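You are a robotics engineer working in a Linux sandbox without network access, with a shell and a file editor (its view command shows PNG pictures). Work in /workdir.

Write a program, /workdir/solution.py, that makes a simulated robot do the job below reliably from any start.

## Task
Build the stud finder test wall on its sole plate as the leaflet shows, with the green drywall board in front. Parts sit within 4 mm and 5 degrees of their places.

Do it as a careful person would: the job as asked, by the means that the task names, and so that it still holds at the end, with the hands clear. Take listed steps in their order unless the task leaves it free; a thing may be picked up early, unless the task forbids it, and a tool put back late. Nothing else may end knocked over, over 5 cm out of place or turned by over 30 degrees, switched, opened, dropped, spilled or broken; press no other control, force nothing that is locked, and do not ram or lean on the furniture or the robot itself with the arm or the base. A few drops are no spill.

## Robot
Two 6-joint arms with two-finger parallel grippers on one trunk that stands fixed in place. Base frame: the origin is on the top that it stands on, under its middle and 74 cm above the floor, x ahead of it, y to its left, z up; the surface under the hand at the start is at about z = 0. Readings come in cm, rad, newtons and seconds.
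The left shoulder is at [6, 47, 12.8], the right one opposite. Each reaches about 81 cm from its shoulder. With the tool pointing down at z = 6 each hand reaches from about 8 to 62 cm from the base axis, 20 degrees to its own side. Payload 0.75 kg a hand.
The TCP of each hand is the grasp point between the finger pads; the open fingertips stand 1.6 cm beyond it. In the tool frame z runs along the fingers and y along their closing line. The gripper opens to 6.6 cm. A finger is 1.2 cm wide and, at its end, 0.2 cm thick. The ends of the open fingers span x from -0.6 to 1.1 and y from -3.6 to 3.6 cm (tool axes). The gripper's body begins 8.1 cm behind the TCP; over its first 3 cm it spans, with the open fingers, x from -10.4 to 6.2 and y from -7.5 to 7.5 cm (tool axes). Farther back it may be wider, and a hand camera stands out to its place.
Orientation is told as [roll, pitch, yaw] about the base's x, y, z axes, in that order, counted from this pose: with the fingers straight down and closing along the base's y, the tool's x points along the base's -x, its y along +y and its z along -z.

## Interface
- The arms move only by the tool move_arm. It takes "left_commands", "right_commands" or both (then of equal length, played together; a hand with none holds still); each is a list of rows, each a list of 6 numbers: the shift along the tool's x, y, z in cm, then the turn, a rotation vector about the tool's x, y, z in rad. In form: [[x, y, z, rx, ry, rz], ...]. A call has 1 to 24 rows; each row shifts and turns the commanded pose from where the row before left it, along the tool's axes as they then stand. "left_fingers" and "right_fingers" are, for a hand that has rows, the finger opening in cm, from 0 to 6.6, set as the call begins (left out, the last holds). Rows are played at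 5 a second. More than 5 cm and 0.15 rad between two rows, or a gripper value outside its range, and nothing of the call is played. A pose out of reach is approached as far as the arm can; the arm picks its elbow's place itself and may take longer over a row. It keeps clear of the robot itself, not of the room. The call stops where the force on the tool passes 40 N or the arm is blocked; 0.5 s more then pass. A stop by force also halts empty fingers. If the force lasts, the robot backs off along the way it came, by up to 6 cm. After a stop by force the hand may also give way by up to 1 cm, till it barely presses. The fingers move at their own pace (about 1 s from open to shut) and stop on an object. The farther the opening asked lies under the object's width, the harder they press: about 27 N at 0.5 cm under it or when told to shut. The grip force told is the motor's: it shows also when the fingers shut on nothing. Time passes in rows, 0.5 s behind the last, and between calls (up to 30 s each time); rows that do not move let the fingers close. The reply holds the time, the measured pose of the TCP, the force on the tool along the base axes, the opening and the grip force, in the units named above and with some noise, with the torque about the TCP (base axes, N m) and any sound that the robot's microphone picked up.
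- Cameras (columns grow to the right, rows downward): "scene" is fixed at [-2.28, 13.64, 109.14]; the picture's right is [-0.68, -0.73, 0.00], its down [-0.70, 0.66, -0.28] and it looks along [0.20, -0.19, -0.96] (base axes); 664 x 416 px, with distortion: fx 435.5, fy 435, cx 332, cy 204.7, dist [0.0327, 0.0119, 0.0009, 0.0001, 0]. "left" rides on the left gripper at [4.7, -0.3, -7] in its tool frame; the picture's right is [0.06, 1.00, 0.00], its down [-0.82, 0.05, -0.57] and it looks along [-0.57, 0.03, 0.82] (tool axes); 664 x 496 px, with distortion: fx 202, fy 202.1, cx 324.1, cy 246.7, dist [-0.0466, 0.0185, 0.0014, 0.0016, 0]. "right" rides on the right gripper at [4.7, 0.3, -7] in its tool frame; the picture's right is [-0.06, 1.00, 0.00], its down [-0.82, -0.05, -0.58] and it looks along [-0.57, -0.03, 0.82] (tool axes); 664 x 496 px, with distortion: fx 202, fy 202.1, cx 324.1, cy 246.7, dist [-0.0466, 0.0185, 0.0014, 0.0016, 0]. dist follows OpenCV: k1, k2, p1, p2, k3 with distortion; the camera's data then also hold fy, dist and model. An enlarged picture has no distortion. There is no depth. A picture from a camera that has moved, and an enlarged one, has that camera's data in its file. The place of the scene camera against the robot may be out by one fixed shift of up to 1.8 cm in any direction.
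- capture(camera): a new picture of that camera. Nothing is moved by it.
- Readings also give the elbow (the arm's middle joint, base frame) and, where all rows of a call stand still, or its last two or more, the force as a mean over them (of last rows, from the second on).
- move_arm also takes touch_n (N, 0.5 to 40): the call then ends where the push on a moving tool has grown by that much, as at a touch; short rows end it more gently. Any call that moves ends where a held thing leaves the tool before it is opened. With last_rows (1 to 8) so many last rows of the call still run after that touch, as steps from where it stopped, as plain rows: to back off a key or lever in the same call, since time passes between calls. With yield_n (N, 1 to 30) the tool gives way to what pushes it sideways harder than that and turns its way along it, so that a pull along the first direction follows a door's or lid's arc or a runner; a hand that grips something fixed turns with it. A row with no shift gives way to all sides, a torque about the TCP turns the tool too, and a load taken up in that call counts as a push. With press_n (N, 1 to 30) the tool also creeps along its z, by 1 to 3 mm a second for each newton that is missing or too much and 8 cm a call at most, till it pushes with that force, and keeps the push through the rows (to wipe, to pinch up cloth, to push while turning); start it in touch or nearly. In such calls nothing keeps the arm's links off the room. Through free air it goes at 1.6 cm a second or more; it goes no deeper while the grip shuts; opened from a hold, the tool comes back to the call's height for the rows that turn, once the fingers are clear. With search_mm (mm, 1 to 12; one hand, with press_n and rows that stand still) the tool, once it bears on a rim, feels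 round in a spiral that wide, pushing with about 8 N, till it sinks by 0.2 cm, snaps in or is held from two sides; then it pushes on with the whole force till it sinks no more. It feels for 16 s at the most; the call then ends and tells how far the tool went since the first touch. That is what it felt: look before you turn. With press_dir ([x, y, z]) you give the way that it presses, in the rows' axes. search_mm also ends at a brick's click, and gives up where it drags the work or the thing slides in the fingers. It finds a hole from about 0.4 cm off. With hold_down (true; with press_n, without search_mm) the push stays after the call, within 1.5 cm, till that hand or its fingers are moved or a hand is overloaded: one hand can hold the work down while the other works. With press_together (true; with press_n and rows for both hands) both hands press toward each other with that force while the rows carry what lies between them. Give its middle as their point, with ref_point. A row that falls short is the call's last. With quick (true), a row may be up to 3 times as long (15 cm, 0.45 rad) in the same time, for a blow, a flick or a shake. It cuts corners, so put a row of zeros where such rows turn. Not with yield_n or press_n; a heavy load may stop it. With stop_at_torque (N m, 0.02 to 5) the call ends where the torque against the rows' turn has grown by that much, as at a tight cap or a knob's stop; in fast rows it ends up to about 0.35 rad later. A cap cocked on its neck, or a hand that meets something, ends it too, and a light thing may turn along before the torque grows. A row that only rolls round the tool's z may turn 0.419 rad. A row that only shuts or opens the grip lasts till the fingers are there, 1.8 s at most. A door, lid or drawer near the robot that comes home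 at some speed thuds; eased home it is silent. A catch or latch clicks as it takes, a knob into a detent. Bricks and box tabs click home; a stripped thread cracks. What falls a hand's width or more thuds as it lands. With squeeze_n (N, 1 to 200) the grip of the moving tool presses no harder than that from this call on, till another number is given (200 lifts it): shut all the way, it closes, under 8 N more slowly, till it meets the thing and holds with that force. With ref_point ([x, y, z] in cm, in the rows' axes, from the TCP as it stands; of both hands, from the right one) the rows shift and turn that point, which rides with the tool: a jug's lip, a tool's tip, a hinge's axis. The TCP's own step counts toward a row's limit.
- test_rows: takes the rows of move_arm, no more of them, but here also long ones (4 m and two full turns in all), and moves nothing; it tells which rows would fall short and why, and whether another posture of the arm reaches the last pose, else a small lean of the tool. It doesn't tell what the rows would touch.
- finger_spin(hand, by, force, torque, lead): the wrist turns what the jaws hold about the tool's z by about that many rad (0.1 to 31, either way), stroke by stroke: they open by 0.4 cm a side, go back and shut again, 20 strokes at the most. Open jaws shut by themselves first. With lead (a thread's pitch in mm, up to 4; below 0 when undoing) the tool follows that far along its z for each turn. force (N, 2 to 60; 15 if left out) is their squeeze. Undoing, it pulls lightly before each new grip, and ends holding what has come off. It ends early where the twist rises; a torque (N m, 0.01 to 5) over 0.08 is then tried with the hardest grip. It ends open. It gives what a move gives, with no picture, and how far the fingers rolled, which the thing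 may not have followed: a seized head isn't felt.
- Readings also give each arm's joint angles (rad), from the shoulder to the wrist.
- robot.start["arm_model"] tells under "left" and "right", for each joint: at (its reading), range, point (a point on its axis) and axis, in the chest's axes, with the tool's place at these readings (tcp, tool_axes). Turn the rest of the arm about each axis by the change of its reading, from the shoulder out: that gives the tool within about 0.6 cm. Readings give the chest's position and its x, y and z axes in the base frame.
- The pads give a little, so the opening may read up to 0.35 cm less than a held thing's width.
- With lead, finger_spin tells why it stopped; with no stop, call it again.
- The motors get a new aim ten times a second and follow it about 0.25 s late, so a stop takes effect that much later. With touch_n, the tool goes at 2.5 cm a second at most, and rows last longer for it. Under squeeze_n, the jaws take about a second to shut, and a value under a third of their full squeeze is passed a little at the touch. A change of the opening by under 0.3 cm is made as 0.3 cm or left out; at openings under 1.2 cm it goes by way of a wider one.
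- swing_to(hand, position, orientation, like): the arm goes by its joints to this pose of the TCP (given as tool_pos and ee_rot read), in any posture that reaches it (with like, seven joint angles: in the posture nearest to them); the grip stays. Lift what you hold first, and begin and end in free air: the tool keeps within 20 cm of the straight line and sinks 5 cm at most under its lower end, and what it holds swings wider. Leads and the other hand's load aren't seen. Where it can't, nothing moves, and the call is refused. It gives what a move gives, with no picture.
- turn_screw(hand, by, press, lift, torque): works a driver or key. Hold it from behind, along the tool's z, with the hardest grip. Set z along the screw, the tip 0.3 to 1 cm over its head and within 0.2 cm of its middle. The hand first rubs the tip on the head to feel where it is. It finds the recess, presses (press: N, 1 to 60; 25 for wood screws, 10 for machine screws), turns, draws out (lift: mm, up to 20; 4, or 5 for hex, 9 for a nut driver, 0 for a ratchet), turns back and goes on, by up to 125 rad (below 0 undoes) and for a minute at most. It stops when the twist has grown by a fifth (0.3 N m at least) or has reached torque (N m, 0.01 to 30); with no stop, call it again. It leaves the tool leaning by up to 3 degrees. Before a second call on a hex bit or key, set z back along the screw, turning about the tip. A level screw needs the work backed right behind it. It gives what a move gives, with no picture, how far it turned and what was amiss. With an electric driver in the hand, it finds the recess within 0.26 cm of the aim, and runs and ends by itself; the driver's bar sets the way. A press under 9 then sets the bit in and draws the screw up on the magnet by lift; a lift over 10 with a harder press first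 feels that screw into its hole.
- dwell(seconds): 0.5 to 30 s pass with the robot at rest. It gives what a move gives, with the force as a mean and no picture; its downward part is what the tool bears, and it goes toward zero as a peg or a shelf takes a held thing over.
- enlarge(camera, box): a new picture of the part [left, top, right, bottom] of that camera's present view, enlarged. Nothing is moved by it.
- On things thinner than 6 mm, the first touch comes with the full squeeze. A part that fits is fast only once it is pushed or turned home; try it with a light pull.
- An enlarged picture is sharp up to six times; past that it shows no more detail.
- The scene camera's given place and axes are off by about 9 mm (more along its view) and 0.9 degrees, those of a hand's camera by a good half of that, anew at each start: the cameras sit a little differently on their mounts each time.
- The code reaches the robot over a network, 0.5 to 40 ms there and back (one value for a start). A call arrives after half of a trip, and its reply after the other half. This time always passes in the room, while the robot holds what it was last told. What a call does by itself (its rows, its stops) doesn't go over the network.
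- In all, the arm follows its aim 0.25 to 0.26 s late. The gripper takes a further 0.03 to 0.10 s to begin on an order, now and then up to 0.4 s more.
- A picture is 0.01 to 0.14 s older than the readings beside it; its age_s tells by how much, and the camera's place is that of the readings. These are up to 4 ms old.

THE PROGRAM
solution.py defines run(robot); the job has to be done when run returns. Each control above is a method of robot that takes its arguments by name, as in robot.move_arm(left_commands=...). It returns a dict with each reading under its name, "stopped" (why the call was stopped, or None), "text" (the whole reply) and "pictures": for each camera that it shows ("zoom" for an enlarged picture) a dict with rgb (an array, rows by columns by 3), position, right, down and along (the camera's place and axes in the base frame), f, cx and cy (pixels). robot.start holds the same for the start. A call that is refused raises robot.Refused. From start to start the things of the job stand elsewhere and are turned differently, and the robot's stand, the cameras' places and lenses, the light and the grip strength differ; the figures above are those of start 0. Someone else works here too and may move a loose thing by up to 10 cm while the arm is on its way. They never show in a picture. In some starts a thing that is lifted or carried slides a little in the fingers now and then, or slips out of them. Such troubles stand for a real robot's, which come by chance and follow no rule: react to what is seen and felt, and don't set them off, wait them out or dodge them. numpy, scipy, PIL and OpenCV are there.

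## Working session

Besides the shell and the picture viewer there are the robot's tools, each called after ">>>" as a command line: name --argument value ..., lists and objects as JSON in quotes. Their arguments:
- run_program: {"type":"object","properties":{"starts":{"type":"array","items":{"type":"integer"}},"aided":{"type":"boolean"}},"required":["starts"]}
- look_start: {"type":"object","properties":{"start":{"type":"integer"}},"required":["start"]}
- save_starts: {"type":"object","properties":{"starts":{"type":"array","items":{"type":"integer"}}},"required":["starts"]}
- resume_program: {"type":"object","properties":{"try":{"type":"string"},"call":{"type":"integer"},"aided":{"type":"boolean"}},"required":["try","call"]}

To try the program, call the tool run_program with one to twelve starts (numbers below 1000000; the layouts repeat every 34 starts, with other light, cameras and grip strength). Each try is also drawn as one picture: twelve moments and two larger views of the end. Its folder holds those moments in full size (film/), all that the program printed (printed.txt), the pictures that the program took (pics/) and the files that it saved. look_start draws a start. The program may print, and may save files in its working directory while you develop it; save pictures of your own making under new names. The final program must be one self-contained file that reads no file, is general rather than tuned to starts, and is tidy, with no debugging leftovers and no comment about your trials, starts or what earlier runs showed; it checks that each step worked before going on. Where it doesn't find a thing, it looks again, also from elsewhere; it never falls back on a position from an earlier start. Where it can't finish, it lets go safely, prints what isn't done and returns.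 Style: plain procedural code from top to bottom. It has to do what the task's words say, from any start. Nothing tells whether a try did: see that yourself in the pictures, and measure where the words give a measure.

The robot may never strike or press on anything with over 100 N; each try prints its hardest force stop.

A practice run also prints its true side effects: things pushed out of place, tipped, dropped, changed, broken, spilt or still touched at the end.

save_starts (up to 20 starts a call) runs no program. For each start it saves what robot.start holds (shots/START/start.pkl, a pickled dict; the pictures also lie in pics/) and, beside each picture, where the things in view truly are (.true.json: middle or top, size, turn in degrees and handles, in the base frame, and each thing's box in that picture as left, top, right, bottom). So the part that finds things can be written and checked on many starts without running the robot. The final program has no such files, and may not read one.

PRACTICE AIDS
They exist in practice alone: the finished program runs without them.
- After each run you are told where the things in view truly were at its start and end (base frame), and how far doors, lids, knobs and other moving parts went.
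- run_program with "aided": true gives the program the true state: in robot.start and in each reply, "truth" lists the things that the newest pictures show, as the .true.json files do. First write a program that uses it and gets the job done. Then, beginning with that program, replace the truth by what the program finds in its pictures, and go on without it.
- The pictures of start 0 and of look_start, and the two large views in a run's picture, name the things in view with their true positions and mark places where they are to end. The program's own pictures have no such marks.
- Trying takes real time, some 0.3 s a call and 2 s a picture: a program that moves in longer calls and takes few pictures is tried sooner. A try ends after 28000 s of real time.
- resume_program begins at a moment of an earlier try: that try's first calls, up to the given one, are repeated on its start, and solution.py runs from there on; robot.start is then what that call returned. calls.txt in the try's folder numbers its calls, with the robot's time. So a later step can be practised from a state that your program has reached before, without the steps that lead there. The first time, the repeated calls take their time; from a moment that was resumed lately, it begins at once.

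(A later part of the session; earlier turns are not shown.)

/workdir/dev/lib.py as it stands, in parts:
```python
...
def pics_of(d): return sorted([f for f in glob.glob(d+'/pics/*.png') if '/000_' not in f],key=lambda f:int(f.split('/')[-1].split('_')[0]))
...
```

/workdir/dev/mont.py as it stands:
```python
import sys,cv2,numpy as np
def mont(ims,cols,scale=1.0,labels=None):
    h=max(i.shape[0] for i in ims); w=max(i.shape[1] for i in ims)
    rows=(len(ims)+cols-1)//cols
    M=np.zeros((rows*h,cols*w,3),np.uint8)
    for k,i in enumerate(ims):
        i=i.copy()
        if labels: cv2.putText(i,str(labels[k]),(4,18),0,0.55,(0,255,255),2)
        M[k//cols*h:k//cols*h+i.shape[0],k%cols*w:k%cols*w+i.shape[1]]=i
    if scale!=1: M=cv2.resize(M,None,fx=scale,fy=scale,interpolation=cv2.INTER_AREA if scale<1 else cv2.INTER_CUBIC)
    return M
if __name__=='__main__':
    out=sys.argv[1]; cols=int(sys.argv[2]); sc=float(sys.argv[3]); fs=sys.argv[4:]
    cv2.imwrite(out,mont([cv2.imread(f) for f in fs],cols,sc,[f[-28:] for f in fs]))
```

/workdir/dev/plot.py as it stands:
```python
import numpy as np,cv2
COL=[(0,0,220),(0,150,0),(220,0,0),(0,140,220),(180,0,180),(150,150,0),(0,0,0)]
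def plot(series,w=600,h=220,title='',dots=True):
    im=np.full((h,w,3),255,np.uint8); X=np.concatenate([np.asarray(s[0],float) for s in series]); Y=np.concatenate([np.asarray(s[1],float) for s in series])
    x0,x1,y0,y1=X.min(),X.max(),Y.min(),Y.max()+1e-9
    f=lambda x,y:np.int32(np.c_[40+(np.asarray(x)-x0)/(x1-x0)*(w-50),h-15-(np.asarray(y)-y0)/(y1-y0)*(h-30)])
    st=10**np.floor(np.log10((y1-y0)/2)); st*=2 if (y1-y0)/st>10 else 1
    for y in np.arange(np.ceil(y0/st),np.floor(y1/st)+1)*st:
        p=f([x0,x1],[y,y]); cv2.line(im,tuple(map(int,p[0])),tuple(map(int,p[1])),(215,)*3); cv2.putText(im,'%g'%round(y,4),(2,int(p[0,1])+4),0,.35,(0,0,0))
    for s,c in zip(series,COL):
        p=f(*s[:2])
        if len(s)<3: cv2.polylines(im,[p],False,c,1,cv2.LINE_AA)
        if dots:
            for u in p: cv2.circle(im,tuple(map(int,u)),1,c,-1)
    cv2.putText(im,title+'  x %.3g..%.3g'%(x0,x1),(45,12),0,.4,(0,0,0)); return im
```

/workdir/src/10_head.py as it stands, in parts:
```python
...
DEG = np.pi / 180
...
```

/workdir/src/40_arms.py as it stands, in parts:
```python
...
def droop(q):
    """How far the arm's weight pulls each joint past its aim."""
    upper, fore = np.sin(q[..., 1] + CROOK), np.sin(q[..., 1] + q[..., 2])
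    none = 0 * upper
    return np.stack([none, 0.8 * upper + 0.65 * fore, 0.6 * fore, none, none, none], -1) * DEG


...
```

```bash
cd /workdir && cat src/80_job.py dev/debug.py dev/lib.py dev/mock.py dev/mk1.py dev/rw.py dev/mv1.py
```

```text
# ---------------------------------------------------------------- taking a part

def overhead(arm, T, rise):
    """T raised by as much of the rise as the arm comfortably reaches."""
    poses = grid([T], [0], [0], np.linspace(max(rise, 0), 0, 16))
    costs = strain(arm, poses)
    return poses[np.argmax(costs <= max(0.9, costs.min()))]


def sight(world, hand, name, reach):
    """Look for a resting part within reach of where it is expected, and say if it is there."""
    arm, things = world["arms"][hand], world["things"]
    view, thing = look(world, hand), dict(things[name])
    others = [other for key, other in things.items() if name not in key]
    near = grid([thing["T"]], ticks(reach, reach / 8), ticks(reach, reach / 8))
    thing["T"] = near[scores([behind(view, others)], thing["shape"], near, 2.5).argmax()]
    fit([view], {name: thing}, {name: resting_spread(thing)}, (6, 4, 3, 2),
        [other for key, other in things.items() if key != name])
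    if thing["matched"] < 15 or agreement(thing) < 0.42:
        return False
    learn(arm, view)
    remember(world, name, thing)
    return True


def pick(world, name, hand, hold):
    """Take a part, looking at it again as the hand comes nearer; False if it is not there."""
    arm, things = world["arms"][hand], world["things"]
    shape = things[name]["shape"]
    width = width_in(shape, hold)
    top = apply(things[name]["T"], surface(shape["boxes"], 99))[:, 2].max()
    pad = apply(things[name]["T"] @ hold, PAD)[2]
    above = overhead(arm, things[name]["T"] @ hold, max(OVERHEAD + 1.5, top + 5) - pad)
    travel(world, hand, above, WIDE_OPEN)
    if not sight(world, hand, name, 2.0):
        return False
    rest(world, hand, 3, min(WIDE_OPEN, width + 2.6))
    for height, sideways in ((top + 2.4 - pad, 0.3), (0, 0.15)):
        settle(world, hand, raised(things[name]["T"] @ hold, top + 2.4 - pad), 0.3, 1.0, tries=2, step=2.5)
        settle(world, hand, raised(things[name]["T"] @ hold, height), sideways, 0.2, tries=3)
        if not sight(world, hand, name, 0.8):
            glide(world, hand, above, 2.0)
            return False
    thing = things[name]
    settle(world, hand, thing["T"] @ hold, 0.1, 0.15)
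    rest(world, hand, 7, 0)
    if abs(arm["opening"] - width + 0.1) > 0.45:
        rest(world, hand, 5, min(WIDE_OPEN, width + 2.6))
        glide(world, hand, above, 2.0)
        return False
    grip = inverse(tool_of(arm)) @ thing["T"]
    grip = shift(0, -apply(grip, apply(hold, PAD))[1], 0) @ grip
    thing.update(hand=hand, grip=grip, width=arm["opening"], origin=thing["T"], seated=False)
    glide(world, hand, raised(tool_of(arm), 3.5), 0.8)
    glide(world, hand, overhead(arm, tool_of(arm), OVERHEAD - 3.5), 2.5)
    return True


# ---------------------------------------------------------------- setting a part in its seat

def post(world, hand, name, T):
    """Send the free hand to where it sees the part at T and the wall."""
    for vantage in vantages(world, hand, name, T)[:4]:
        try:
            return travel(world, hand, vantage, WIDE_OPEN)
        except Trouble:
            continue
    raise Trouble(f"no view of the {name}")


def best_guess(views, thing, cov, place):
    """The pose, within a covariance, at which the views best show a thing."""
    moves = np.random.default_rng(0).multivariate_normal(np.zeros(6), cov, 2500)
    moves *= np.linspace(0, 1.8, len(moves))[:, None]
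    moves = np.array([twist(move) for move in moves])
    total = sum(scores([view], thing["shape"], place(moves), 1.5 * view["zoom"]) for view in views)
    return moves[np.argmax(total - np.linspace(0, 0.02, len(moves)))]


def watch(world, name, hands, afresh=False):
    """Measure, with the cameras of these hands, how a part stands to the wall."""
    things, arms = wall_of(world, name), world["arms"]
    thing, sole = things[name], things["sole plate"]
    blockers = [other for key, other in world["things"].items() if key not in things]
    foot = apply(thing["T"], foot_of(thing["shape"]))
    points = np.vstack([foot + step for step in np.vstack([np.eye(3), -np.eye(3)]) * 5])
    if afresh:
        points = np.vstack([points] + [apply(t["T"], surface(t["shape"]["boxes"], 99)) for t in (thing, sole)])
    views = [behind(look_closely(world, hand, points), arm_solids(arms[OTHER[hand]])) for hand in hands]
    held = [0.3, 0.06, 0.3, 1 * DEG, 4 * DEG, 1 * DEG]
    spreads = {name: held if thing.get("hand") else [0.3] * 3 + [2 * DEG] * 3}
    for key, member in things.items():
        if member.get("seated") and key != name:
            spreads[key] = [0.05, 0.05, 0.02, 0.3 * DEG, 0.3 * DEG, 0.3 * DEG]
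    if afresh:
        for view in views:
            others = [other for other in world["things"].values() if other is not sole]
            local = inverse(view["T"]) @ sole["T"]
            view["T"] = view["T"] @ inverse(best_guess(
                [behind(view, others)], sole, view["cov"], lambda moves: view["T"] @ moves @ local))
    fit(views, things, spreads, (5, 3, 2, 1.5) if afresh else (3, 2, 1.5), blockers)
    if agreement(thing) < 0.4:
        raise Trouble(f"the {name} is not where it should be")
    for view in views:
        learn(arms[view["hand"]], view)
    return views


def offset(thing, seat):
    """How far a part's foot is beside the line that rises from its seat, and how high above it."""
    foot = foot_of(thing["shape"]) * (thing["shape"]["kind"] != "pipe")
    error = apply(inverse(seat) @ thing["T"], foot) - foot
    return np.linalg.norm(error[:, :2], axis=1).max(), error[:, 2].mean()


def steer(world, name, seat, height, sideways, within, tries=5, step=1.0):
    """Bring a held part to a height above its seat."""
    thing = world["things"][name]
    foot = apply(thing["grip"], foot_of(thing["shape"]) * (thing["shape"]["kind"] != "pipe"))
    goal = seat @ shift(0, 0, height) @ inverse(thing["grip"])
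    settle(world, thing["hand"], goal, sideways, within, foot, tries, step)


def enter(world, name, seat, gate):
    """Line a part's foot up over an opening and lower it in; lift and look again if it lands on the rim."""
    thing = world["things"][name]
    sideways = {"pipe": 0.04, "plate": 0.15}.get(thing["shape"]["kind"], 0.08)
    post(world, OTHER[thing["hand"]], name, seat @ shift(0, 0, gate + 0.5))
    watch(world, name, HANDS, afresh=True)
    steer(world, name, seat, gate + 1.3, 0.2, 0.3)
    watch(world, name, HANDS)
    for _ in range(10):
        for _ in range(3):
            steer(world, name, seat, gate + 0.45, sideways, 0.25, 8)
            watch(world, name, HANDS)
            if offset(thing, seat)[0] < 2 * sideways:
                break
        steer(world, name, seat, gate - 0.7, 9, 0.15, 2, 0.3)
        watch(world, name, HANDS)
        if offset(thing, seat)[1] < gate - 0.36:
            return
    raise Trouble(f"the {name} does not go in")


def let_go(world, name):
    """Open the fingers a little and draw them up off the part."""
    thing = world["things"][name]
    hand = thing.pop("hand")
    arm, kind = world["arms"][hand], thing["shape"]["kind"]
    rest(world, hand, 5, thing["width"] + {"board": 0.5, "pipe": 0.9}.get(kind, 1.6))
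    top = apply(thing["T"], surface(thing["shape"]["boxes"], 99))[:, 2].max()
    glide(world, hand, raised(tool_of(arm), top + 2.2 - apply(tool_of(arm), PAD)[2]), 0.8)
    glide(world, hand, overhead(arm, tool_of(arm), max(OVERHEAD + 3 - tool_of(arm)[2, 3], 1)), 2.0)
    park(world, hand)


def carry(world, name, T):
    """Take a held part over the other things and down to T."""
    thing = world["things"][name]
    hand, goal = thing["hand"], T @ inverse(thing["grip"])
    travel(world, hand, overhead(world["arms"][hand], goal, OVERHEAD - T[2, 3]))
    glide(world, hand, goal, 2.0)


def set_down(world, name, spot):
    """Rest a held part on the table, or back where it came from."""
    thing = world["things"][name]
    carry(world, name, raised(spot, 3.5))
    steer(world, name, spot, 3.0, 0.15, 0.3)
    steer(world, name, spot, 0.6, 0.15, 0.2)
    steer(world, name, spot, -0.25, 9, 0.1, 2, 0.3)
    let_go(world, name)
    thing["T"] = spot


def insert(world, name, seat):
    """Set a held part in its seat, and say whether it sits there once it is let go."""
    thing = world["things"][name]
    kind, hand = thing["shape"]["kind"], thing["hand"]
    aside = np.sign(world["places"][name][1]) * 2.0
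    carry(world, name, seat @ shift(0, aside, GATES[kind][0] + 2.5))
    for gate in GATES[kind]:
        if gate != GATES[kind][0]:
            steer(world, name, seat, gate + 1.5, 0.3, 0.3, 3, 0.8)
        enter(world, name, seat, gate)
    steer(world, name, seat, RELEASE[kind] or -0.2, 9, 0.15, 3, 0.4)
    let_go(world, name)
    thing["T"] = seat
    watch(world, name, [OTHER[hand]], afresh=True)
    error = untwist(inverse(seat @ shift(*thing["shape"]["boxes"][0][0]))
                    @ thing["T"] @ shift(*thing["shape"]["boxes"][0][0]))
    thing["seated"] = np.linalg.norm(error[:3]) < 0.3 and np.linalg.norm(error[3:5]) < 3 * DEG
    park(world, OTHER[hand])


def fit_part(world, name):
    """Bring one part to its place, whatever it takes; say whether it is there."""
    things = world["things"]
    for _ in range(8):
        if name not in things:
            take_stock(world)
        if name not in things:
            return False
        hand, hold, spot, last = choose(world, name)
        if not pick(world, name, hand, hold):
            take_stock(world)
        elif last:
            insert(world, name, spot)
        else:
            set_down(world, name, spot)
        if name in things and things[name].get("seated"):
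            return True
    return False


def places(world):
    """Each part's place on the sole plate, in the leaflet's order; the far pine stud comes first."""
    things = world["things"]
    pines = sorted(("pine stud 1", "pine stud 2"), key=lambda name: distance_from_wall(world, things[name]))
    far = -np.sign(apply(inverse(things["sole plate"]["T"]), middle_of(things[pines[1]]))[0]) * STUD_X
    return {pines[0]: (far, 0, FLOOR), pines[1]: (-far, 0, FLOOR), "steel stud": (0, 0, FLOOR),
            "top plate": (0, 0, FLOOR + SHOULDER_Z), "copper pipe": (COPPER_X, 0, FLOOR),
            "white pipe": (WHITE_X, 0, FLOOR), "blue conduit": (BLUE_X, 0, FLOOR),
            "plywood board": (0, SLOT_Y, FLOOR), "drywall board": (0, -SLOT_Y, FLOOR)}


def run(robot):
    world = dict(robot=robot, arms={hand: new_arm(hand) for hand in HANDS}, things={})
    note(world, robot.start)
    for hand, arm in world["arms"].items():
        calibrate_mount(arm, robot.start)
        swing(world, hand, arm["q"] + (0, -0.22, 0.06, 0, 0.06, 0))
        park(world, hand)
    take_stock(world)
    world["places"] = places(world)
    for name in world["places"]:
        if not fit_part(world, name):
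            print("Not done:", name)
            break


# ================================================================ development hooks
import pickle, time, traceback, copy, os
np.set_printoptions(precision=2, suppress=True, linewidth=200)
DBG = dict(calls=0, pics=0, log=None, truth={}, moves=[], t0=time.time(), world=None, n=0, base=0)

def say(*a):
    if DBG["log"] is None: DBG["log"] = open("log.txt", "w")
    print("[%d p%d]" % (DBG["calls"] + DBG["base"], DBG["pics"]), *a, file=DBG["log"], flush=True)

class Spy:
    def __init__(s, robot): s.r = robot; s.start = robot.start; s.Refused = robot.Refused
    def __getattr__(s, k):
        def f(**kw):
            r = getattr(s.r, k)(**kw); DBG["calls"] += 1; DBG["pics"] += len(r.get("pictures") or {})
            if "left_wrist_force" in r: DBG["force"] = {h: np.array(r[h + "_wrist_force"]) for h in HANDS}
            if r.get("stopped"): say("STOPPED", k, r["stopped"])
            t = r.get("text", "")
            for line in t.split("\n"):
                if any(x in line.lower() for x in ("sound", "thud", "short", "click", "heard")): say("TEXT", line[:200])
            if r.get("truth"): DBG["truth"] = r["truth"]
            return r
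        return f

def snapshot(world, tag, extra=None):
    w = {k: v for k, v in world.items() if k != "robot"}
    w["arms"] = {h: dict(a, picture=dict(a["picture"], rgb=None)) for h, a in world["arms"].items()}
    w["things"] = {n: (dict(t, shape=None) if n in KITNAMES else t) for n, t in world["things"].items()}
    os.makedirs("snap", exist_ok=True)
    pickle.dump((w, DBG["pics"], extra), open("snap/%04d_%s.pkl" % (DBG["calls"] + DBG["base"], tag), "wb"))
KITNAMES = list(kit()) + ["sole plate"]

def rel(world, name):
    t = world["things"][name]; seat = world["things"]["sole plate"]["T"] @ shift(*world["places"][name])
    E = inverse(seat) @ t["T"]; s = "foot %s lean %s" % (E[:3, 3], E[:2, 2] / DEG)
    if t["shape"]["kind"] != "pipe": s += " yaw %.1f" % ((yaw_of(E) / DEG + 90) % 180 - 90)
    return s

def true_of(world, name):
    t = world["things"][name]; c = apply(t["T"], (0, 0, {"stud": 6.65}.get(t["shape"]["kind"], t["shape"]["boxes"][0][0][2])))
    tr = DBG["truth"]; tr = tr["things"] if isinstance(tr, dict) and "things" in tr else tr
    k = [x for x in tr if x["name"] == name.rstrip(" 12")]
    if not k: return ""
    x = min(k, key=lambda x: np.linalg.norm(c - x["centre"]))
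    return "| true %s est-true %s tilt %s" % (np.array(x["centre"]), c - x["centre"], x.get("tilt"))

def hook(fn, before=None, after=None):
    old = globals()[fn]
    def new(*a, **k):
        if before: before(*a, **k)
        try: r = old(*a, **k)
        except Trouble as e:
            say("TROUBLE in", fn, e); raise
        if after: after(r, *a, **k)
        return r
    globals()[fn] = new

def _watch_after(r, world, name, hands, afresh=False):
    t = world["things"][name]; so = world["things"]["sole plate"]
    say(" watch", "*" if afresh else "", rel(world, name), "m %d/%d sole %d/%d" % (t["matched"], t["seen"], so["matched"], so["seen"]), true_of(world, name))
def _sight_before(world, hand, name, reach):
    snapshot(world, "sight", (hand, name, reach)); DBG["old"] = world["things"][name]["T"]; DBG["oldtool"] = tool_of(world["arms"][hand])
def _sight_after(r, world, hand, name, reach):
    t = world["things"][name]; d = apply(inverse(tool_of(world["arms"][hand])), middle_of(t)) - apply(inverse(DBG["oldtool"]), middle_of(dict(t, T=DBG["old"])))
    say(" sight", r, "moved", d, "m %d/%d" % (t["matched"], t["seen"]), true_of(world, name))
def _steer_before(*a, **k): DBG["c0"] = DBG["calls"]
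def _steer_after(r, world, name, seat, height, *a, **k):
    t = world["things"][name]
    say(" steer %.2f (%d)" % (height, DBG["calls"] - DBG["c0"]), rel(world, name), "F", DBG["force"][t["hand"]])
def _play_after(r, world, hand, aims, opening=None, **k):
    a = world["arms"][hand]; DBG["moves"].append((DBG["calls"], hand, np.array(aims), a["q"], a["play"], DBG["force"][hand]))
hook("watch", lambda world, *a, **k: snapshot(world, "watch", (a, k)), _watch_after)
hook("sight", _sight_before, _sight_after)
hook("steer", _steer_before, _steer_after)
hook("play", None, _play_after)
hook("choose", None, lambda r, world, name: say("CHOOSE", name, r[0], "lean %.0f" % np.degrees(np.arccos(-r[1][2, 2])), "pad", apply(r[1], PAD), "to", r[2][:3, 3], r[3], "t=%.0f" % (time.time() - DBG["t0"])))
hook("pick", None, lambda r, world, name, hand, hold: say("PICK", r, "opening %.2f" % world["arms"][hand]["opening"]))
hook("post", None, lambda r, world, hand, name, T: say(" post", hand, "eye-work", apply(inverse(world["things"]["sole plate"]["T"]) @ tool_of(world["arms"][hand]), world["arms"][hand]["mount"][:3, 3]) - world["places"][name]))
hook("insert", None, lambda r, world, name, seat: say("INSERTED", name, world["things"][name].get("seated")))
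hook("take_stock", lambda world: DBG.update(world=world), lambda r, world: say("STOCK", {n: tuple(np.round(middle_of(t), 1).tolist()) for n, t in world["things"].items() if n in kit() and not t.get("seated")}))
hook("fit_part", lambda world, name: snapshot(world, "part", name))
_run = run
def run(robot):
    try: _run(Spy(robot))
    except Exception:
        say(traceback.format_exc()); print(traceback.format_exc()[-400:])
    say("END t=%.0f" % (time.time() - DBG["t0"]))
    pickle.dump(DBG["moves"], open("moves.pkl", "wb"))
_route = route
def route(world, hand, goal, opening, gap):
    try: return _route(world, hand, goal, opening, gap)
    except Trouble:
        a = world["arms"][hand]; b, p = obstacles(world, hand), outline_of_hand(world, hand, opening); q = joints_for(a, goal)
        say("ROUTE", hand, bearings(hand, tool_of(a)), bearings(hand, goal), a["q"], q, "gaps", clearance(a, a["q"], p, b), None if np.isnan(q).any() else clearance(a, q, p, b)); snapshot(world, "route", (hand, goal, opening)); raise
import sys,glob,pickle,json,time
sys.path.insert(0,'/workdir/dev')
for _f in sorted(glob.glob('/workdir/src/*.py')): exec(compile(open(_f).read(),_f,'exec'))
from mont import mont
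np.set_printoptions(precision=2,suppress=True,linewidth=200)
def loadlog(f):
    L=pickle.load(open(f,'rb'))
    for d in L:
        for p in d.get('pics',{}).values(): p['rgb']=cv2.imdecode(np.frombuffer(p['rgb'],np.uint8),1)[:,:,::-1].copy()
    return L
def loadpic(f):
    c=json.load(open(f[:-4]+'.json')); c['rgb']=cv2.imread(f)[:,:,::-1].copy(); return c
def camT(c):
    U,_,V=np.linalg.svd(np.stack([c['right'],c['down'],c['along']],1)); return pose(U@V,c['position'])
def toolT(r,h): return pose(Rotation.from_euler('xyz',r[h+'_ee_rot']).as_matrix()@np.diag([-1.,1,-1]),r[h+'_tool_pos'])
def overlay(view,things,s=2,box=None,blockers=()):
    im=view['image'].clip(0,255).astype(np.uint8)[:,:,::-1].copy(); im[view['depth']==0]//=2; im[view['depth']==0]+=np.uint8((40,0,0))
    im=cv2.resize(im,None,fx=s,fy=s,interpolation=cv2.INTER_CUBIC)
    for t in things:
        f=find_edges(view,t,[o for o in things if o is not t]+list(blockers),2*view.get('zoom',1))
        if not f: continue
        e,w,P,g=edge_errors(view,t,f,1.)
        for u,ok in zip((pixel_of(view,P)+.5)*s-.5,(w>.02)&(abs(e)<.8*view.get('zoom',1))):
            cv2.circle(im,(int(u[0]*16),int(u[1]*16)),int(10+3*s),(0,255,0) if ok else (0,0,255),-1,cv2.LINE_AA,4)
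    if box is not None: im=im[int(box[1]*s):int(box[3]*s),int(box[0]*s):int(box[2]*s)]
    return im
def truth(s): return json.load(open(f'/workdir/shots/{s}/pics/000_scene.true.json'))['things']
def start(s): return pickle.load(open(f'/workdir/shots/{s}/start.pkl','rb'))
SOLES=pickle.load(open('/workdir/dev/soles.pkl','rb'))
def true_things(s):
    out={}; k=0
    for t in truth(s%34):
        n=t['name']; c=t['centre']; y=t['yaw']*DEG; z=t['foot_top_z'][0]
        if n=='pine stud': k+=1; out[f'pine stud {k}']=dict(shape=stud_shape('pine'),T=flat(c[0],c[1],0,y))
        elif n=='steel stud': out[n]=dict(shape=stud_shape('steel'),T=flat(c[0],c[1],0,y))
        elif n=='top plate': out[n]=dict(shape=plate_shape(),T=flat(c[0],c[1],0,y))
        elif n=='copper pipe': out[n]=dict(shape=pipe_shape('copper',.8,.68),T=flat(c[0],c[1],.6,y))
        elif n=='white pipe': out[n]=dict(shape=pipe_shape('white',1.225,1.),T=flat(c[0],c[1],.6,y))
        elif n=='blue conduit': out[n]=dict(shape=pipe_shape('blue',.8,.62),T=flat(c[0],c[1],.6,y))
        elif n=='drywall board': out[n]=dict(shape=board_shape('green'),T=flat(c[0],c[1],.8,y))
        elif n=='plywood board': out[n]=dict(shape=board_shape('plywood'),T=flat(c[0],c[1],.8,y))
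        elif 'leaflet' in n: out['leaflet']=dict(shape=leaflet_shape(),T=flat(c[0],c[1],0,y))
    out['sole plate']=dict(shape=sole_shape(),T=flat(*SOLES[s%34],0,-90*DEG))
    return out
def pics_of(d): return sorted([f for f in glob.glob(d+'/pics/*.png') if '/000_' not in f],key=lambda f:int(f.split('/')[-1].split('_')[0]))
class Replay:
    def __init__(s,d,p): s.fs=pics_of(d); s.p=p
    def capture(s,camera): s.p+=1; return dict(pictures={camera:loadpic(s.fs[s.p-1])})
    def enlarge(s,camera,box): s.p+=1; return dict(pictures={'zoom':loadpic(s.fs[s.p-1])})
def load_snap(f):
    d=f.split('/snap/')[0]; w,p,ex=pickle.load(open(f,'rb')); K=dict(kit(),**{'sole plate':sole_shape()})
    for n,t in w['things'].items():
        if n in K: t['shape']=K[n]
    for h,a in w['arms'].items(): a['picture']=loadpic(f'{d}/pics/000_{h}.png')
    w['robot']=Replay(d,p); return w,ex
# kinematic stand-in for the robot, for checking plans offline
from lib import *
class Mock:
    class Refused(Exception): pass
    def __init__(s,n):
        s.start=start(n%34); s.T={h:read_tool(s.start,h) for h in HANDS}; s.o={h:6.6 for h in HANDS}; s.q={h:solve(h,s.T[h]) for h in HANDS}; s.calls=0; s.rows=0; s.width={}
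    def follow(s,h):
        q=solve(h,s.T[h]); q=q+droop(q); s.q[h]=np.clip(s.q[h],q-FRICTION*1.15,q+FRICTION*1.15)
    def reply(s):
        s.calls+=1; r=dict(stopped=None,text='')
        for h in HANDS:
            s.follow(h); T=links(h,s.q[h])[2]
            r[h+'_tool_pos']=T[:3,3]; r[h+'_ee_rot']=Rotation.from_matrix((T@DOWN)[:3,:3]).as_euler('xyz'); r[h+'_opening']=max(s.o[h],s.width.get(h,0)); r[h+'_wrist_force']=[0,0,0]
        return r
    def swing_to(s,hand,position,orientation,like=None):
        s.T[hand]=pose(Rotation.from_euler('xyz',orientation).as_matrix(),position)@DOWN; return s.reply()
    def move_arm(s,**k):
        for h in HANDS:
            rows=k.get(h+'_commands',[]); assert len(rows)<=24; s.rows+=len(rows)
            for r in rows:
                assert np.linalg.norm(r[:3])<=5 and np.linalg.norm(r[3:])<=.15,r
                s.T[h]=s.T[h]@twist(np.array(r)); s.follow(h)
            if h+'_fingers' in k: s.o[h]=k[h+'_fingers']
        return s.reply()
    def capture(s,camera): return dict(pictures=s.start['pictures'])
# whole program on the kinematic mock with perfect sight
import lib,os,sys
from lib import *
from mock import Mock
os.makedirs('/tmp/mk',exist_ok=True); os.chdir('/tmp/mk')
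def take_stock(world):
    if 'sole plate' in world['things']: raise RuntimeError('restock')
    tt=true_things(S); world['things']['sole plate']=tt.pop('sole plate')
    if 'leaflet' not in tt: tt['leaflet']=dict(shape=leaflet_shape(),T=flat(55,SOLES[S][1]+8,0,-90*DEG))
    for n,t in tt.items(): remember(world,n,t)
def sight(world,hand,name,reach):
    world['things'][name].update(matched=0,seen=0); return True
def watch(world,name,hands,afresh=False):
    for n in(name,'sole plate'): world['things'][n].update(matched=0,seen=0)
def calibrate_mount(arm,st):
    arm['picture']=st['pictures'][arm['hand']]; arm['mount']=arm['told mount']=inverse(read_tool(st,arm['hand']))@camera_pose(arm['picture'])
_pick=lib.pick
def pick(world,name,hand,hold):
    lib.W=width_in(world['things'][name]['shape'],hold)-.08; return _pick(world,name,hand,hold)
class M(Mock):
    def move_arm(s,**k):
        for h in HANDS:
            if k.get(h+'_fingers')==0: k[h+'_fingers']=lib.W
        return Mock.move_arm(s,**k)
for f in(take_stock,sight,watch,calibrate_mount,pick): setattr(lib,f.__name__,f)
exec(compile(open('/workdir/dev/debug.py').read().replace('"log.txt"','"log%d.txt"%os.getpid()'),'debug','exec'),lib.__dict__); lib.snapshot=lambda *a:None
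for S in map(int,sys.argv[1:]):
    r=M(S); t=time.time(); lib.run(r); print(S,'calls',r.calls,'rows',r.rows,'%.0fs'%(time.time()-t),flush=True)
from lib import *
def rewatch(f,twice=True):
    w,ex=load_snap(f); p=w['robot'].p
    S=w['things']['sole plate']['T']
    for n,t in w['things'].items():
        if t.get('seated'):
            E=inverse(S)@t['T']; E[:2,3]*=.9895; E[2,3]=FLOOR+(SHOULDER_Z if n=='top plate' else 0); t['T']=S@E
    for k in range(2):
        w['robot'].p=p; v=watch(w,*ex[0],afresh=True)
    return w,v,ex[0][0]
if __name__=='__main__':
    ims=[]
    for a in sys.argv[2:]:
        w,vs,n=rewatch(glob.glob('/workdir/runs/%s/snap/%04d_watch.pkl'%(sys.argv[1],int(a)))[0]); T=wall_of(w,n)
        print({k:(t['matched'],t['seen']) for k,t in T.items()})
        ims+=[overlay(v,list(T.values()),1.5) for v in vs]
    cv2.imwrite('/tmp/m1.png',mont(ims,2,1/1.3))
from lib import *
d=sys.argv[1]; a,b=map(int,sys.argv[2:4]); M=pickle.load(open(d+'/moves.pkl','rb')); last={}
for c,h,aims,q,pl,F in M:
    if h in last and a<=c<=b:
        la,lq=last[h]; print(c,h[0],len(aims),'daim',(aims[-1]-la)/DEG,'dq',(q-lq)/DEG,'lag',(aims[-1]+droop(q)-q)/DEG,'Fz %.0f'%F[2])
    last[h]=(aims[-1],q)
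```

```bash
cd /workdir && ls runs/ runs/012* runs/013* && ls -d runs/012/*; for d in runs/012*/; do ls $d | head; done
```

```text
runs/:
003_start4
004_start4
005_start4
006_start4
007_start4
008_start0
008_start4
009_start11
009_start7
010_start0
010_start11
010_start12
010_start14
010_start18
010_start25
010_start26
010_start3
010_start7
010_start9
011_start0
011_start11
011_start14
011_start18
011_start3
011_start7
011_start9
012_start16
012_start2
013_start2

runs/012_start16:
calls.txt
film
film.png
log.txt
moves.pkl
pics
printed.txt
snap
solution.py

runs/012_start2:
calls.txt
film
film.png
log.txt
moves.pkl
pics
printed.txt
snap
solution.py

runs/013_start2:
calls.txt
film
film.png
pics
printed.txt
solution.py
step.pkl
calls.txt
film
film.png
log.txt
moves.pkl
pics
printed.txt
snap
solution.py
calls.txt
film
film.png
log.txt
moves.pkl
pics
printed.txt
snap
solution.pyls: cannot access 'runs/012/*': No such file or directory
```

```bash
cd /workdir && for s in 2 16; do tail -45 runs/012_start$s/log.txt | cut -c1-200 | grep -v '^ \|^Trace' ; echo; done
```

```text
[476 p163]  steer 3.50 (2) foot [-0.18 -0.15  3.86] lean [ 0.62 -0.26] F [-3.8 -4.1 -2.7]
[477 p163]  post left eye-work [-20.45 -16.27  22.04]
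[479 p165]  watch * foot [-0.04 -0.14  3.82] lean [0.06 0.15] m 46/57 sole 286/290 | true [ 30.9 -10.3  12.8] est-true [-0.61 -0.43  0.22] tilt 0
[480 p165]  steer 3.30 (1) foot [ 0.09 -0.04  3.15] lean [-0.15 -0.06] F [4.5 7.4 2.2]
[482 p167]  watch  foot [ 0.08 -0.05  3.14] lean [ 0.28 -0.15] m 20/21 sole 176/180 | true [ 30.9 -10.5  12.2] est-true [-0.55 -0.38  0.14] tilt 0
[485 p167]  steer 2.45 (3) foot [ 0.05 -0.    2.28] lean [-0.14 -0.14] F [ 2.2  2.4 -0.8]
[487 p169]  watch  foot [0.09 0.01 2.25] lean [-0.18 -0.27] m 21/21 sole 161/168 | true [ 31.  -10.4  11.3] est-true [-0.6  -0.43  0.15] tilt 1
[491 p169]  steer 2.45 (4) foot [0.01 0.01 2.54] lean [-0.02 -0.33] F [-0.5 -1.2 -3. ]
[493 p171]  watch  foot [0.06 0.03 2.52] lean [ 0.02 -0.32] m 20/20 sole 167/170 | true [ 31.  -10.4  11.6] est-true [-0.6  -0.43  0.12] tilt 1
[495 p171]  steer 1.30 (2) foot [-0.54  0.34  2.08] lean [ 1.22 -1.06] F [ 1.9  3.4 14.1]
[497 p173]  watch  foot [-0.14  0.18  1.96] lean [-0.21 -0.26] m 13/13 sole 159/174 | true [ 31.1 -10.1  11.1] est-true [-0.54 -0.49  0.06] tilt 0
[503 p173]  steer 2.45 (6) foot [-0.    0.05  2.64] lean [ 0.05 -0.35] F [-4.1 -5.9 -3.2]
[505 p175] TROUBLE in watch the blue conduit is not where it should be
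[505 p175] TROUBLE in insert the blue conduit is not where it should be
[505 p175] TROUBLE in fit_part the blue conduit is not where it should be
[505 p175] Traceback (most recent call last):
<run_path>.Trouble: the blue conduit is not where it should be

[505 p175] END t=851

[264 p87]  watch * foot [ 0.02 -0.07  3.33] lean [0.13 0.18] m 68/93 sole 316/323 | true [26.   7.4 12.2] est-true [0.15 0.3  0.33] tilt 0
[264 p87]  steer 3.30 (0) foot [ 0.02 -0.07  3.33] lean [0.13 0.18] F [1.1 0.  1.5]
[266 p89]  watch  foot [ 0.03 -0.08  3.21] lean [0.28 0.3 ] m 27/28 sole 213/228 | true [26.   7.4 12.2] est-true [0.17 0.27 0.21] tilt 0
[269 p89]  steer 2.45 (3) foot [ 0.01 -0.02  2.33] lean [0.94 0.27] F [-2.2  4.8 -2.3]
[271 p91]  watch  foot [-0.14  0.06  2.25] lean [1.25 0.09] m 32/33 sole 211/230 | true [26.1  7.4 11.3] est-true [0.18 0.31 0.15] tilt 1
[273 p91]  steer 2.45 (2) foot [0.06 0.04 2.47] lean [0.97 0.09] F [-1.3  3.2 -0.3]
[275 p93]  watch  foot [0.02 0.11 2.44] lean [1.01 0.12] m 31/31 sole 215/230 | true [26.1  7.3 11.5] est-true [0.23 0.28 0.14] tilt 0
[283 p93]  steer 2.45 (8) foot [0.02 0.05 2.48] lean [0.81 0.2 ] F [ 0.9  1.1 -2.7]
[285 p95]  watch  foot [0.07 0.24 2.4 ] lean [ 0.42 -0.2 ] m 30/30 sole 209/228 | true [26.2  7.3 11.5] est-true [0.22 0.32 0.1 ] tilt 0
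[287 p95]  steer 1.30 (2) foot [0.57 0.23 2.06] lean [-0.34 -0.4 ] F [-0.6  1.5 11.6]
[289 p97]  watch  foot [0.3  0.05 2.1 ] lean [0.47 0.43] m 35/37 sole 209/221 | true [26.1  7.1 11.1] est-true [0.22 0.28 0.2 ] tilt 1
[296 p97]  steer 2.45 (7) foot [-0.04 -0.01  2.47] lean [0.86 0.29] F [-0.1  0.   0.3]
[298 p99] TROUBLE in watch the copper pipe is not where it should be
[298 p99] TROUBLE in insert the copper pipe is not where it should be
[298 p99] TROUBLE in fit_part the copper pipe is not where it should be
[298 p99] Traceback (most recent call last):
<run_path>.Trouble: the copper pipe is not where it should be

[298 p99] END t=525
```

```bash
cd /workdir && cat > dev/t1.py <<'E'
from lib import *
ims=[]
for d,p in (('runs/012_start2',173),('runs/012_start16',97)):
    fs=pics_of(d)
    for f in fs[p-2:p+2]:
        ims.append(cv2.imread(f)); print(f)
cv2.imwrite('/tmp/m1.png',mont(ims,4,0.7))
E
python dev/t1.py
```

```text
runs/012_start2/pics/542_zoom.png
runs/012_start2/pics/543_zoom.png
runs/012_start2/pics/550_zoom.png
runs/012_start2/pics/551_zoom.png
runs/012_start16/pics/325_zoom.png
runs/012_start16/pics/326_zoom.png
runs/012_start16/pics/334_zoom.png
runs/012_start16/pics/335_zoom.png
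```

View /tmp/m1.png

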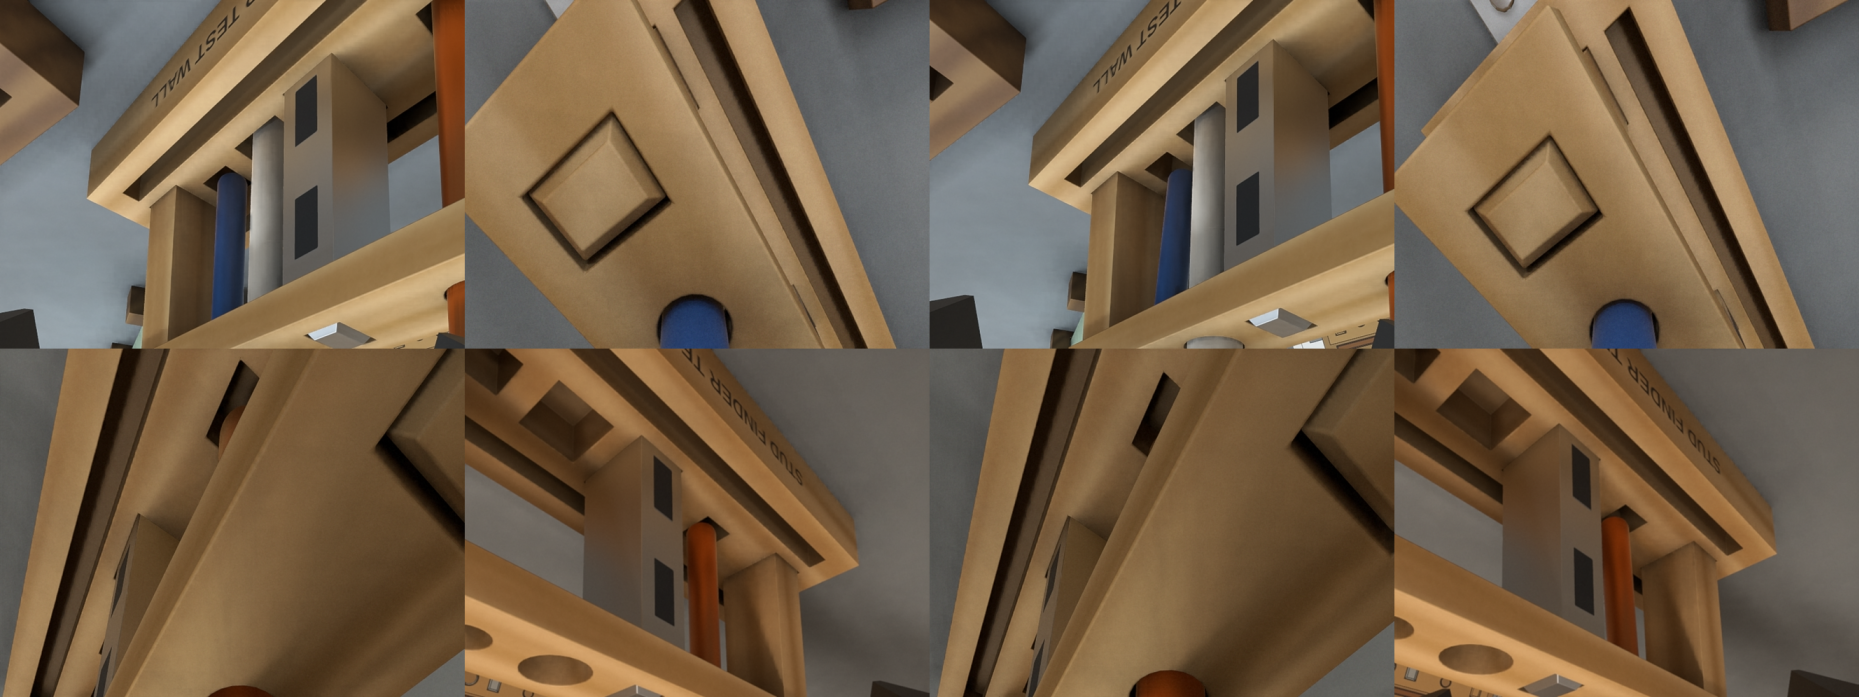

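```bash
cd /workdir && cat dev/x_step.py dev/st2.py; python dev/st2.py 2>&1 | head -70
```

```text
def run(robot):
    import pickle
    world = dict(robot=robot, arms={h: new_arm(h) for h in HANDS}, things={})
    note(world, robot.start); log=[]
    hand='left'; arm=world['arms'][hand]
    swing(world, hand, arm["q"] + (0, -0.22, 0.06, 0, 0.06, 0)); park(world, hand)
    travel(world, hand, station(hand,45,46,27,15))
    for j in range(5):
        for d in [0.07]*16+[-0.07]*26+[0.07]*20:
            play(world,hand,[arm['aim']+np.eye(6)[j]*d*DEG]); log.append((j,arm['aim'],arm['q']))
    for j in range(5):
        for d in [0.35,0,0.35,0,0.35,0,-.35,0,-.35,0,-.35,0,-.35,0,-.35,0,.35,0,.35,0]:
            play(world,hand,[arm['aim']+np.eye(6)[j]*d*DEG]); log.append((10+j,arm['aim'],arm['q']))
    pickle.dump(log,open('step.pkl','wb'))
from lib import *
from plot import plot
L=pickle.load(open('/workdir/runs/013_start2/step.pkl','rb')); ims=[]
T0=links('left',L[0][2])[2]; foot=apply(inverse(T0),T0[:3,3]-(0,0,14)); az=L[0][2][0]; R=turn(0,0,az)
for j in range(5):
    for k in (j,10+j):
        F=np.array([apply(links('left',l[2])[2],foot) for l in L if l[0]==k])@R; A=np.array([apply(links('left',l[1])[2],foot) for l in L if l[0]==k])@R; n=np.arange(len(F)); F=(F-F[0])*10; A=(A-A[0])*10
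        ims.append(plot([(n,F[:,i]) for i in range(3)],w=700 if k<10 else 400,h=190,title='joint %d  red radial, green tang, blue z (mm)'%j))
cv2.imwrite('/tmp/m1.png',np.vstack([np.hstack(ims[i:i+2]) for i in range(0,10,2)]))
```

View /tmp/m1.png

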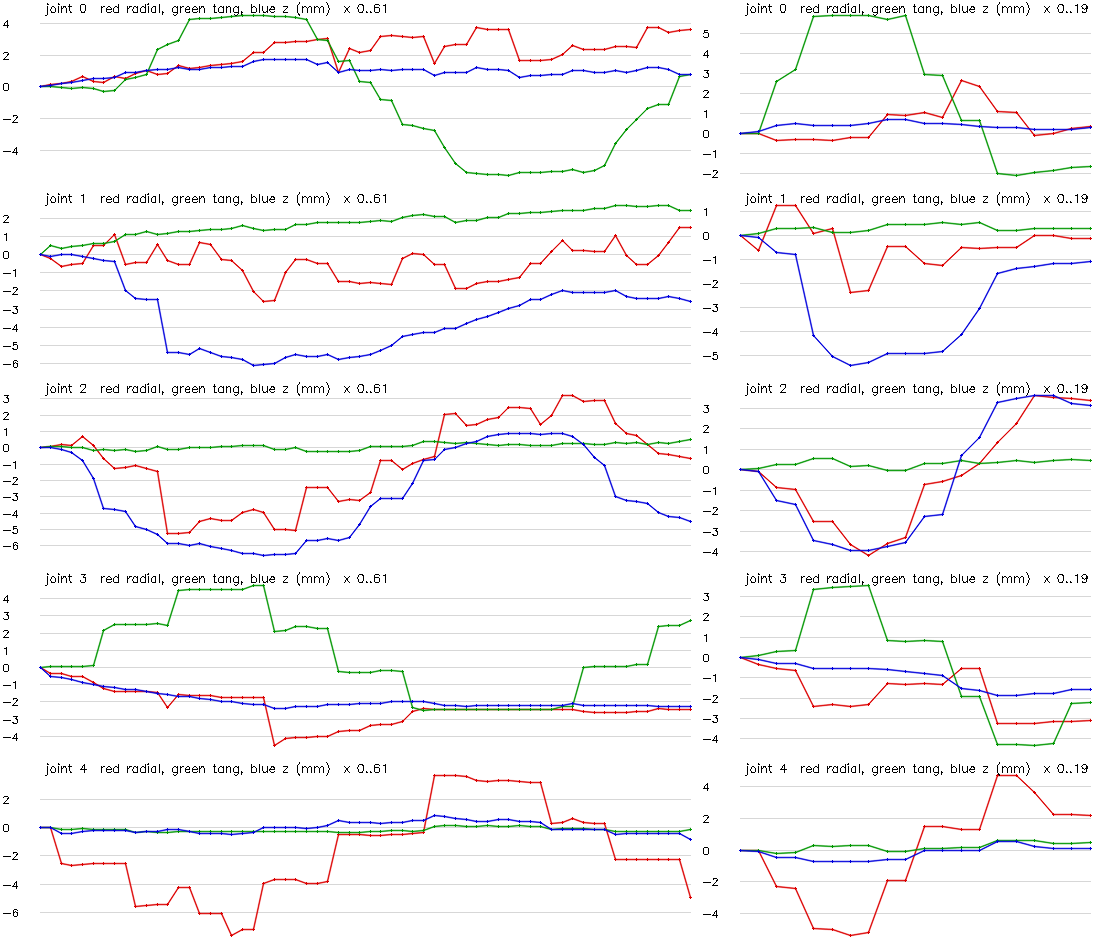

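```bash
cd /workdir && cat > dev/t2.py <<'E'
from lib import *
for d in ('runs/012_start2','runs/012_start16'):
    M=pickle.load(open(d+'/moves.pkl','rb'))
    L=np.array([(a[-1]+droop(q)-q)/DEG for c,h,a,q,pl,F in M]); P=np.array([pl/DEG for c,h,a,q,pl,F in M])
    print(d,len(L)); print(np.percentile(L,[1,10,50,90,99],axis=0))
    # lag after clear moves in either direction
    last={}
    R={j:([],[]) for j in range(6)}
    for c,h,a,q,pl,F in M:
        if h in last and abs(F[2])<7:
            dq=(q-last[h])/DEG; lag=(a[-1]+droop(q)-q)/DEG
            for j in range(6):
                if .25<abs(dq[j])<3: R[j][int(dq[j]>0)].append(lag[j])
        last[h]=q
    for j in range(6): print(j,['%.2f+-%.2f(%d)'%(np.mean(x),np.std(x),len(x)) for x in R[j]])
E
python dev/t2.py; cat runs/012_start2/printed.txt | tail -5; sed -n 1,400p runs/012_start2/log.txt | grep -c watch
```

```text
runs/012_start2 316
[[-0.78 -1.19 -0.93 -0.54 -0.75 -0.93]
 [-0.42 -0.86 -0.58 -0.3  -0.46 -0.48]
 [-0.07 -0.04  0.12 -0.06 -0.08  0.02]
 [ 0.33  0.6   0.67  0.19  0.23  0.46]
 [ 0.66  1.23  1.12  0.48  0.45  0.98]]
0 ['-0.28+-0.27(18)', '0.24+-0.28(12)']
1 ['-0.78+-0.27(47)', '0.45+-0.17(49)']
2 ['-0.40+-0.28(33)', '0.41+-0.31(54)']
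3 ['-0.12+-0.21(48)', '-0.10+-0.19(51)']
4 ['-0.13+-0.25(66)', '-0.03+-0.27(48)']
5 ['-0.15+-0.31(55)', '0.19+-0.39(35)']
runs/012_start16 188
[[-1.   -1.22 -0.81 -0.44 -0.91 -1.11]
 [-0.53 -0.74 -0.44 -0.25 -0.47 -0.8 ]
 [-0.22  0.2   0.19  0.01 -0.1  -0.33]
 [ 0.19  0.63  0.75  0.38  0.21  0.09]
 [ 0.51  1.39  1.22  0.67  0.48  0.28]]
0 ['-0.48+-0.19(12)', '0.15+-0.18(3)']
1 ['-0.61+-0.39(24)', '0.49+-0.18(25)']
2 ['-0.20+-0.30(15)', '0.60+-0.40(24)']
3 ['0.02+-0.29(25)', '0.07+-0.23(32)']
4 ['-0.21+-0.30(36)', '-0.15+-0.24(23)']
5 ['-0.51+-0.28(31)', '-0.23+-0.32(27)']
             ~~~^^^^^^^^^
  File "solution.py", line 1423, in watch
    raise Trouble(f"the {name} is not where it should be")
<run_path>.Trouble: the blue conduit is not where it should be

78
```

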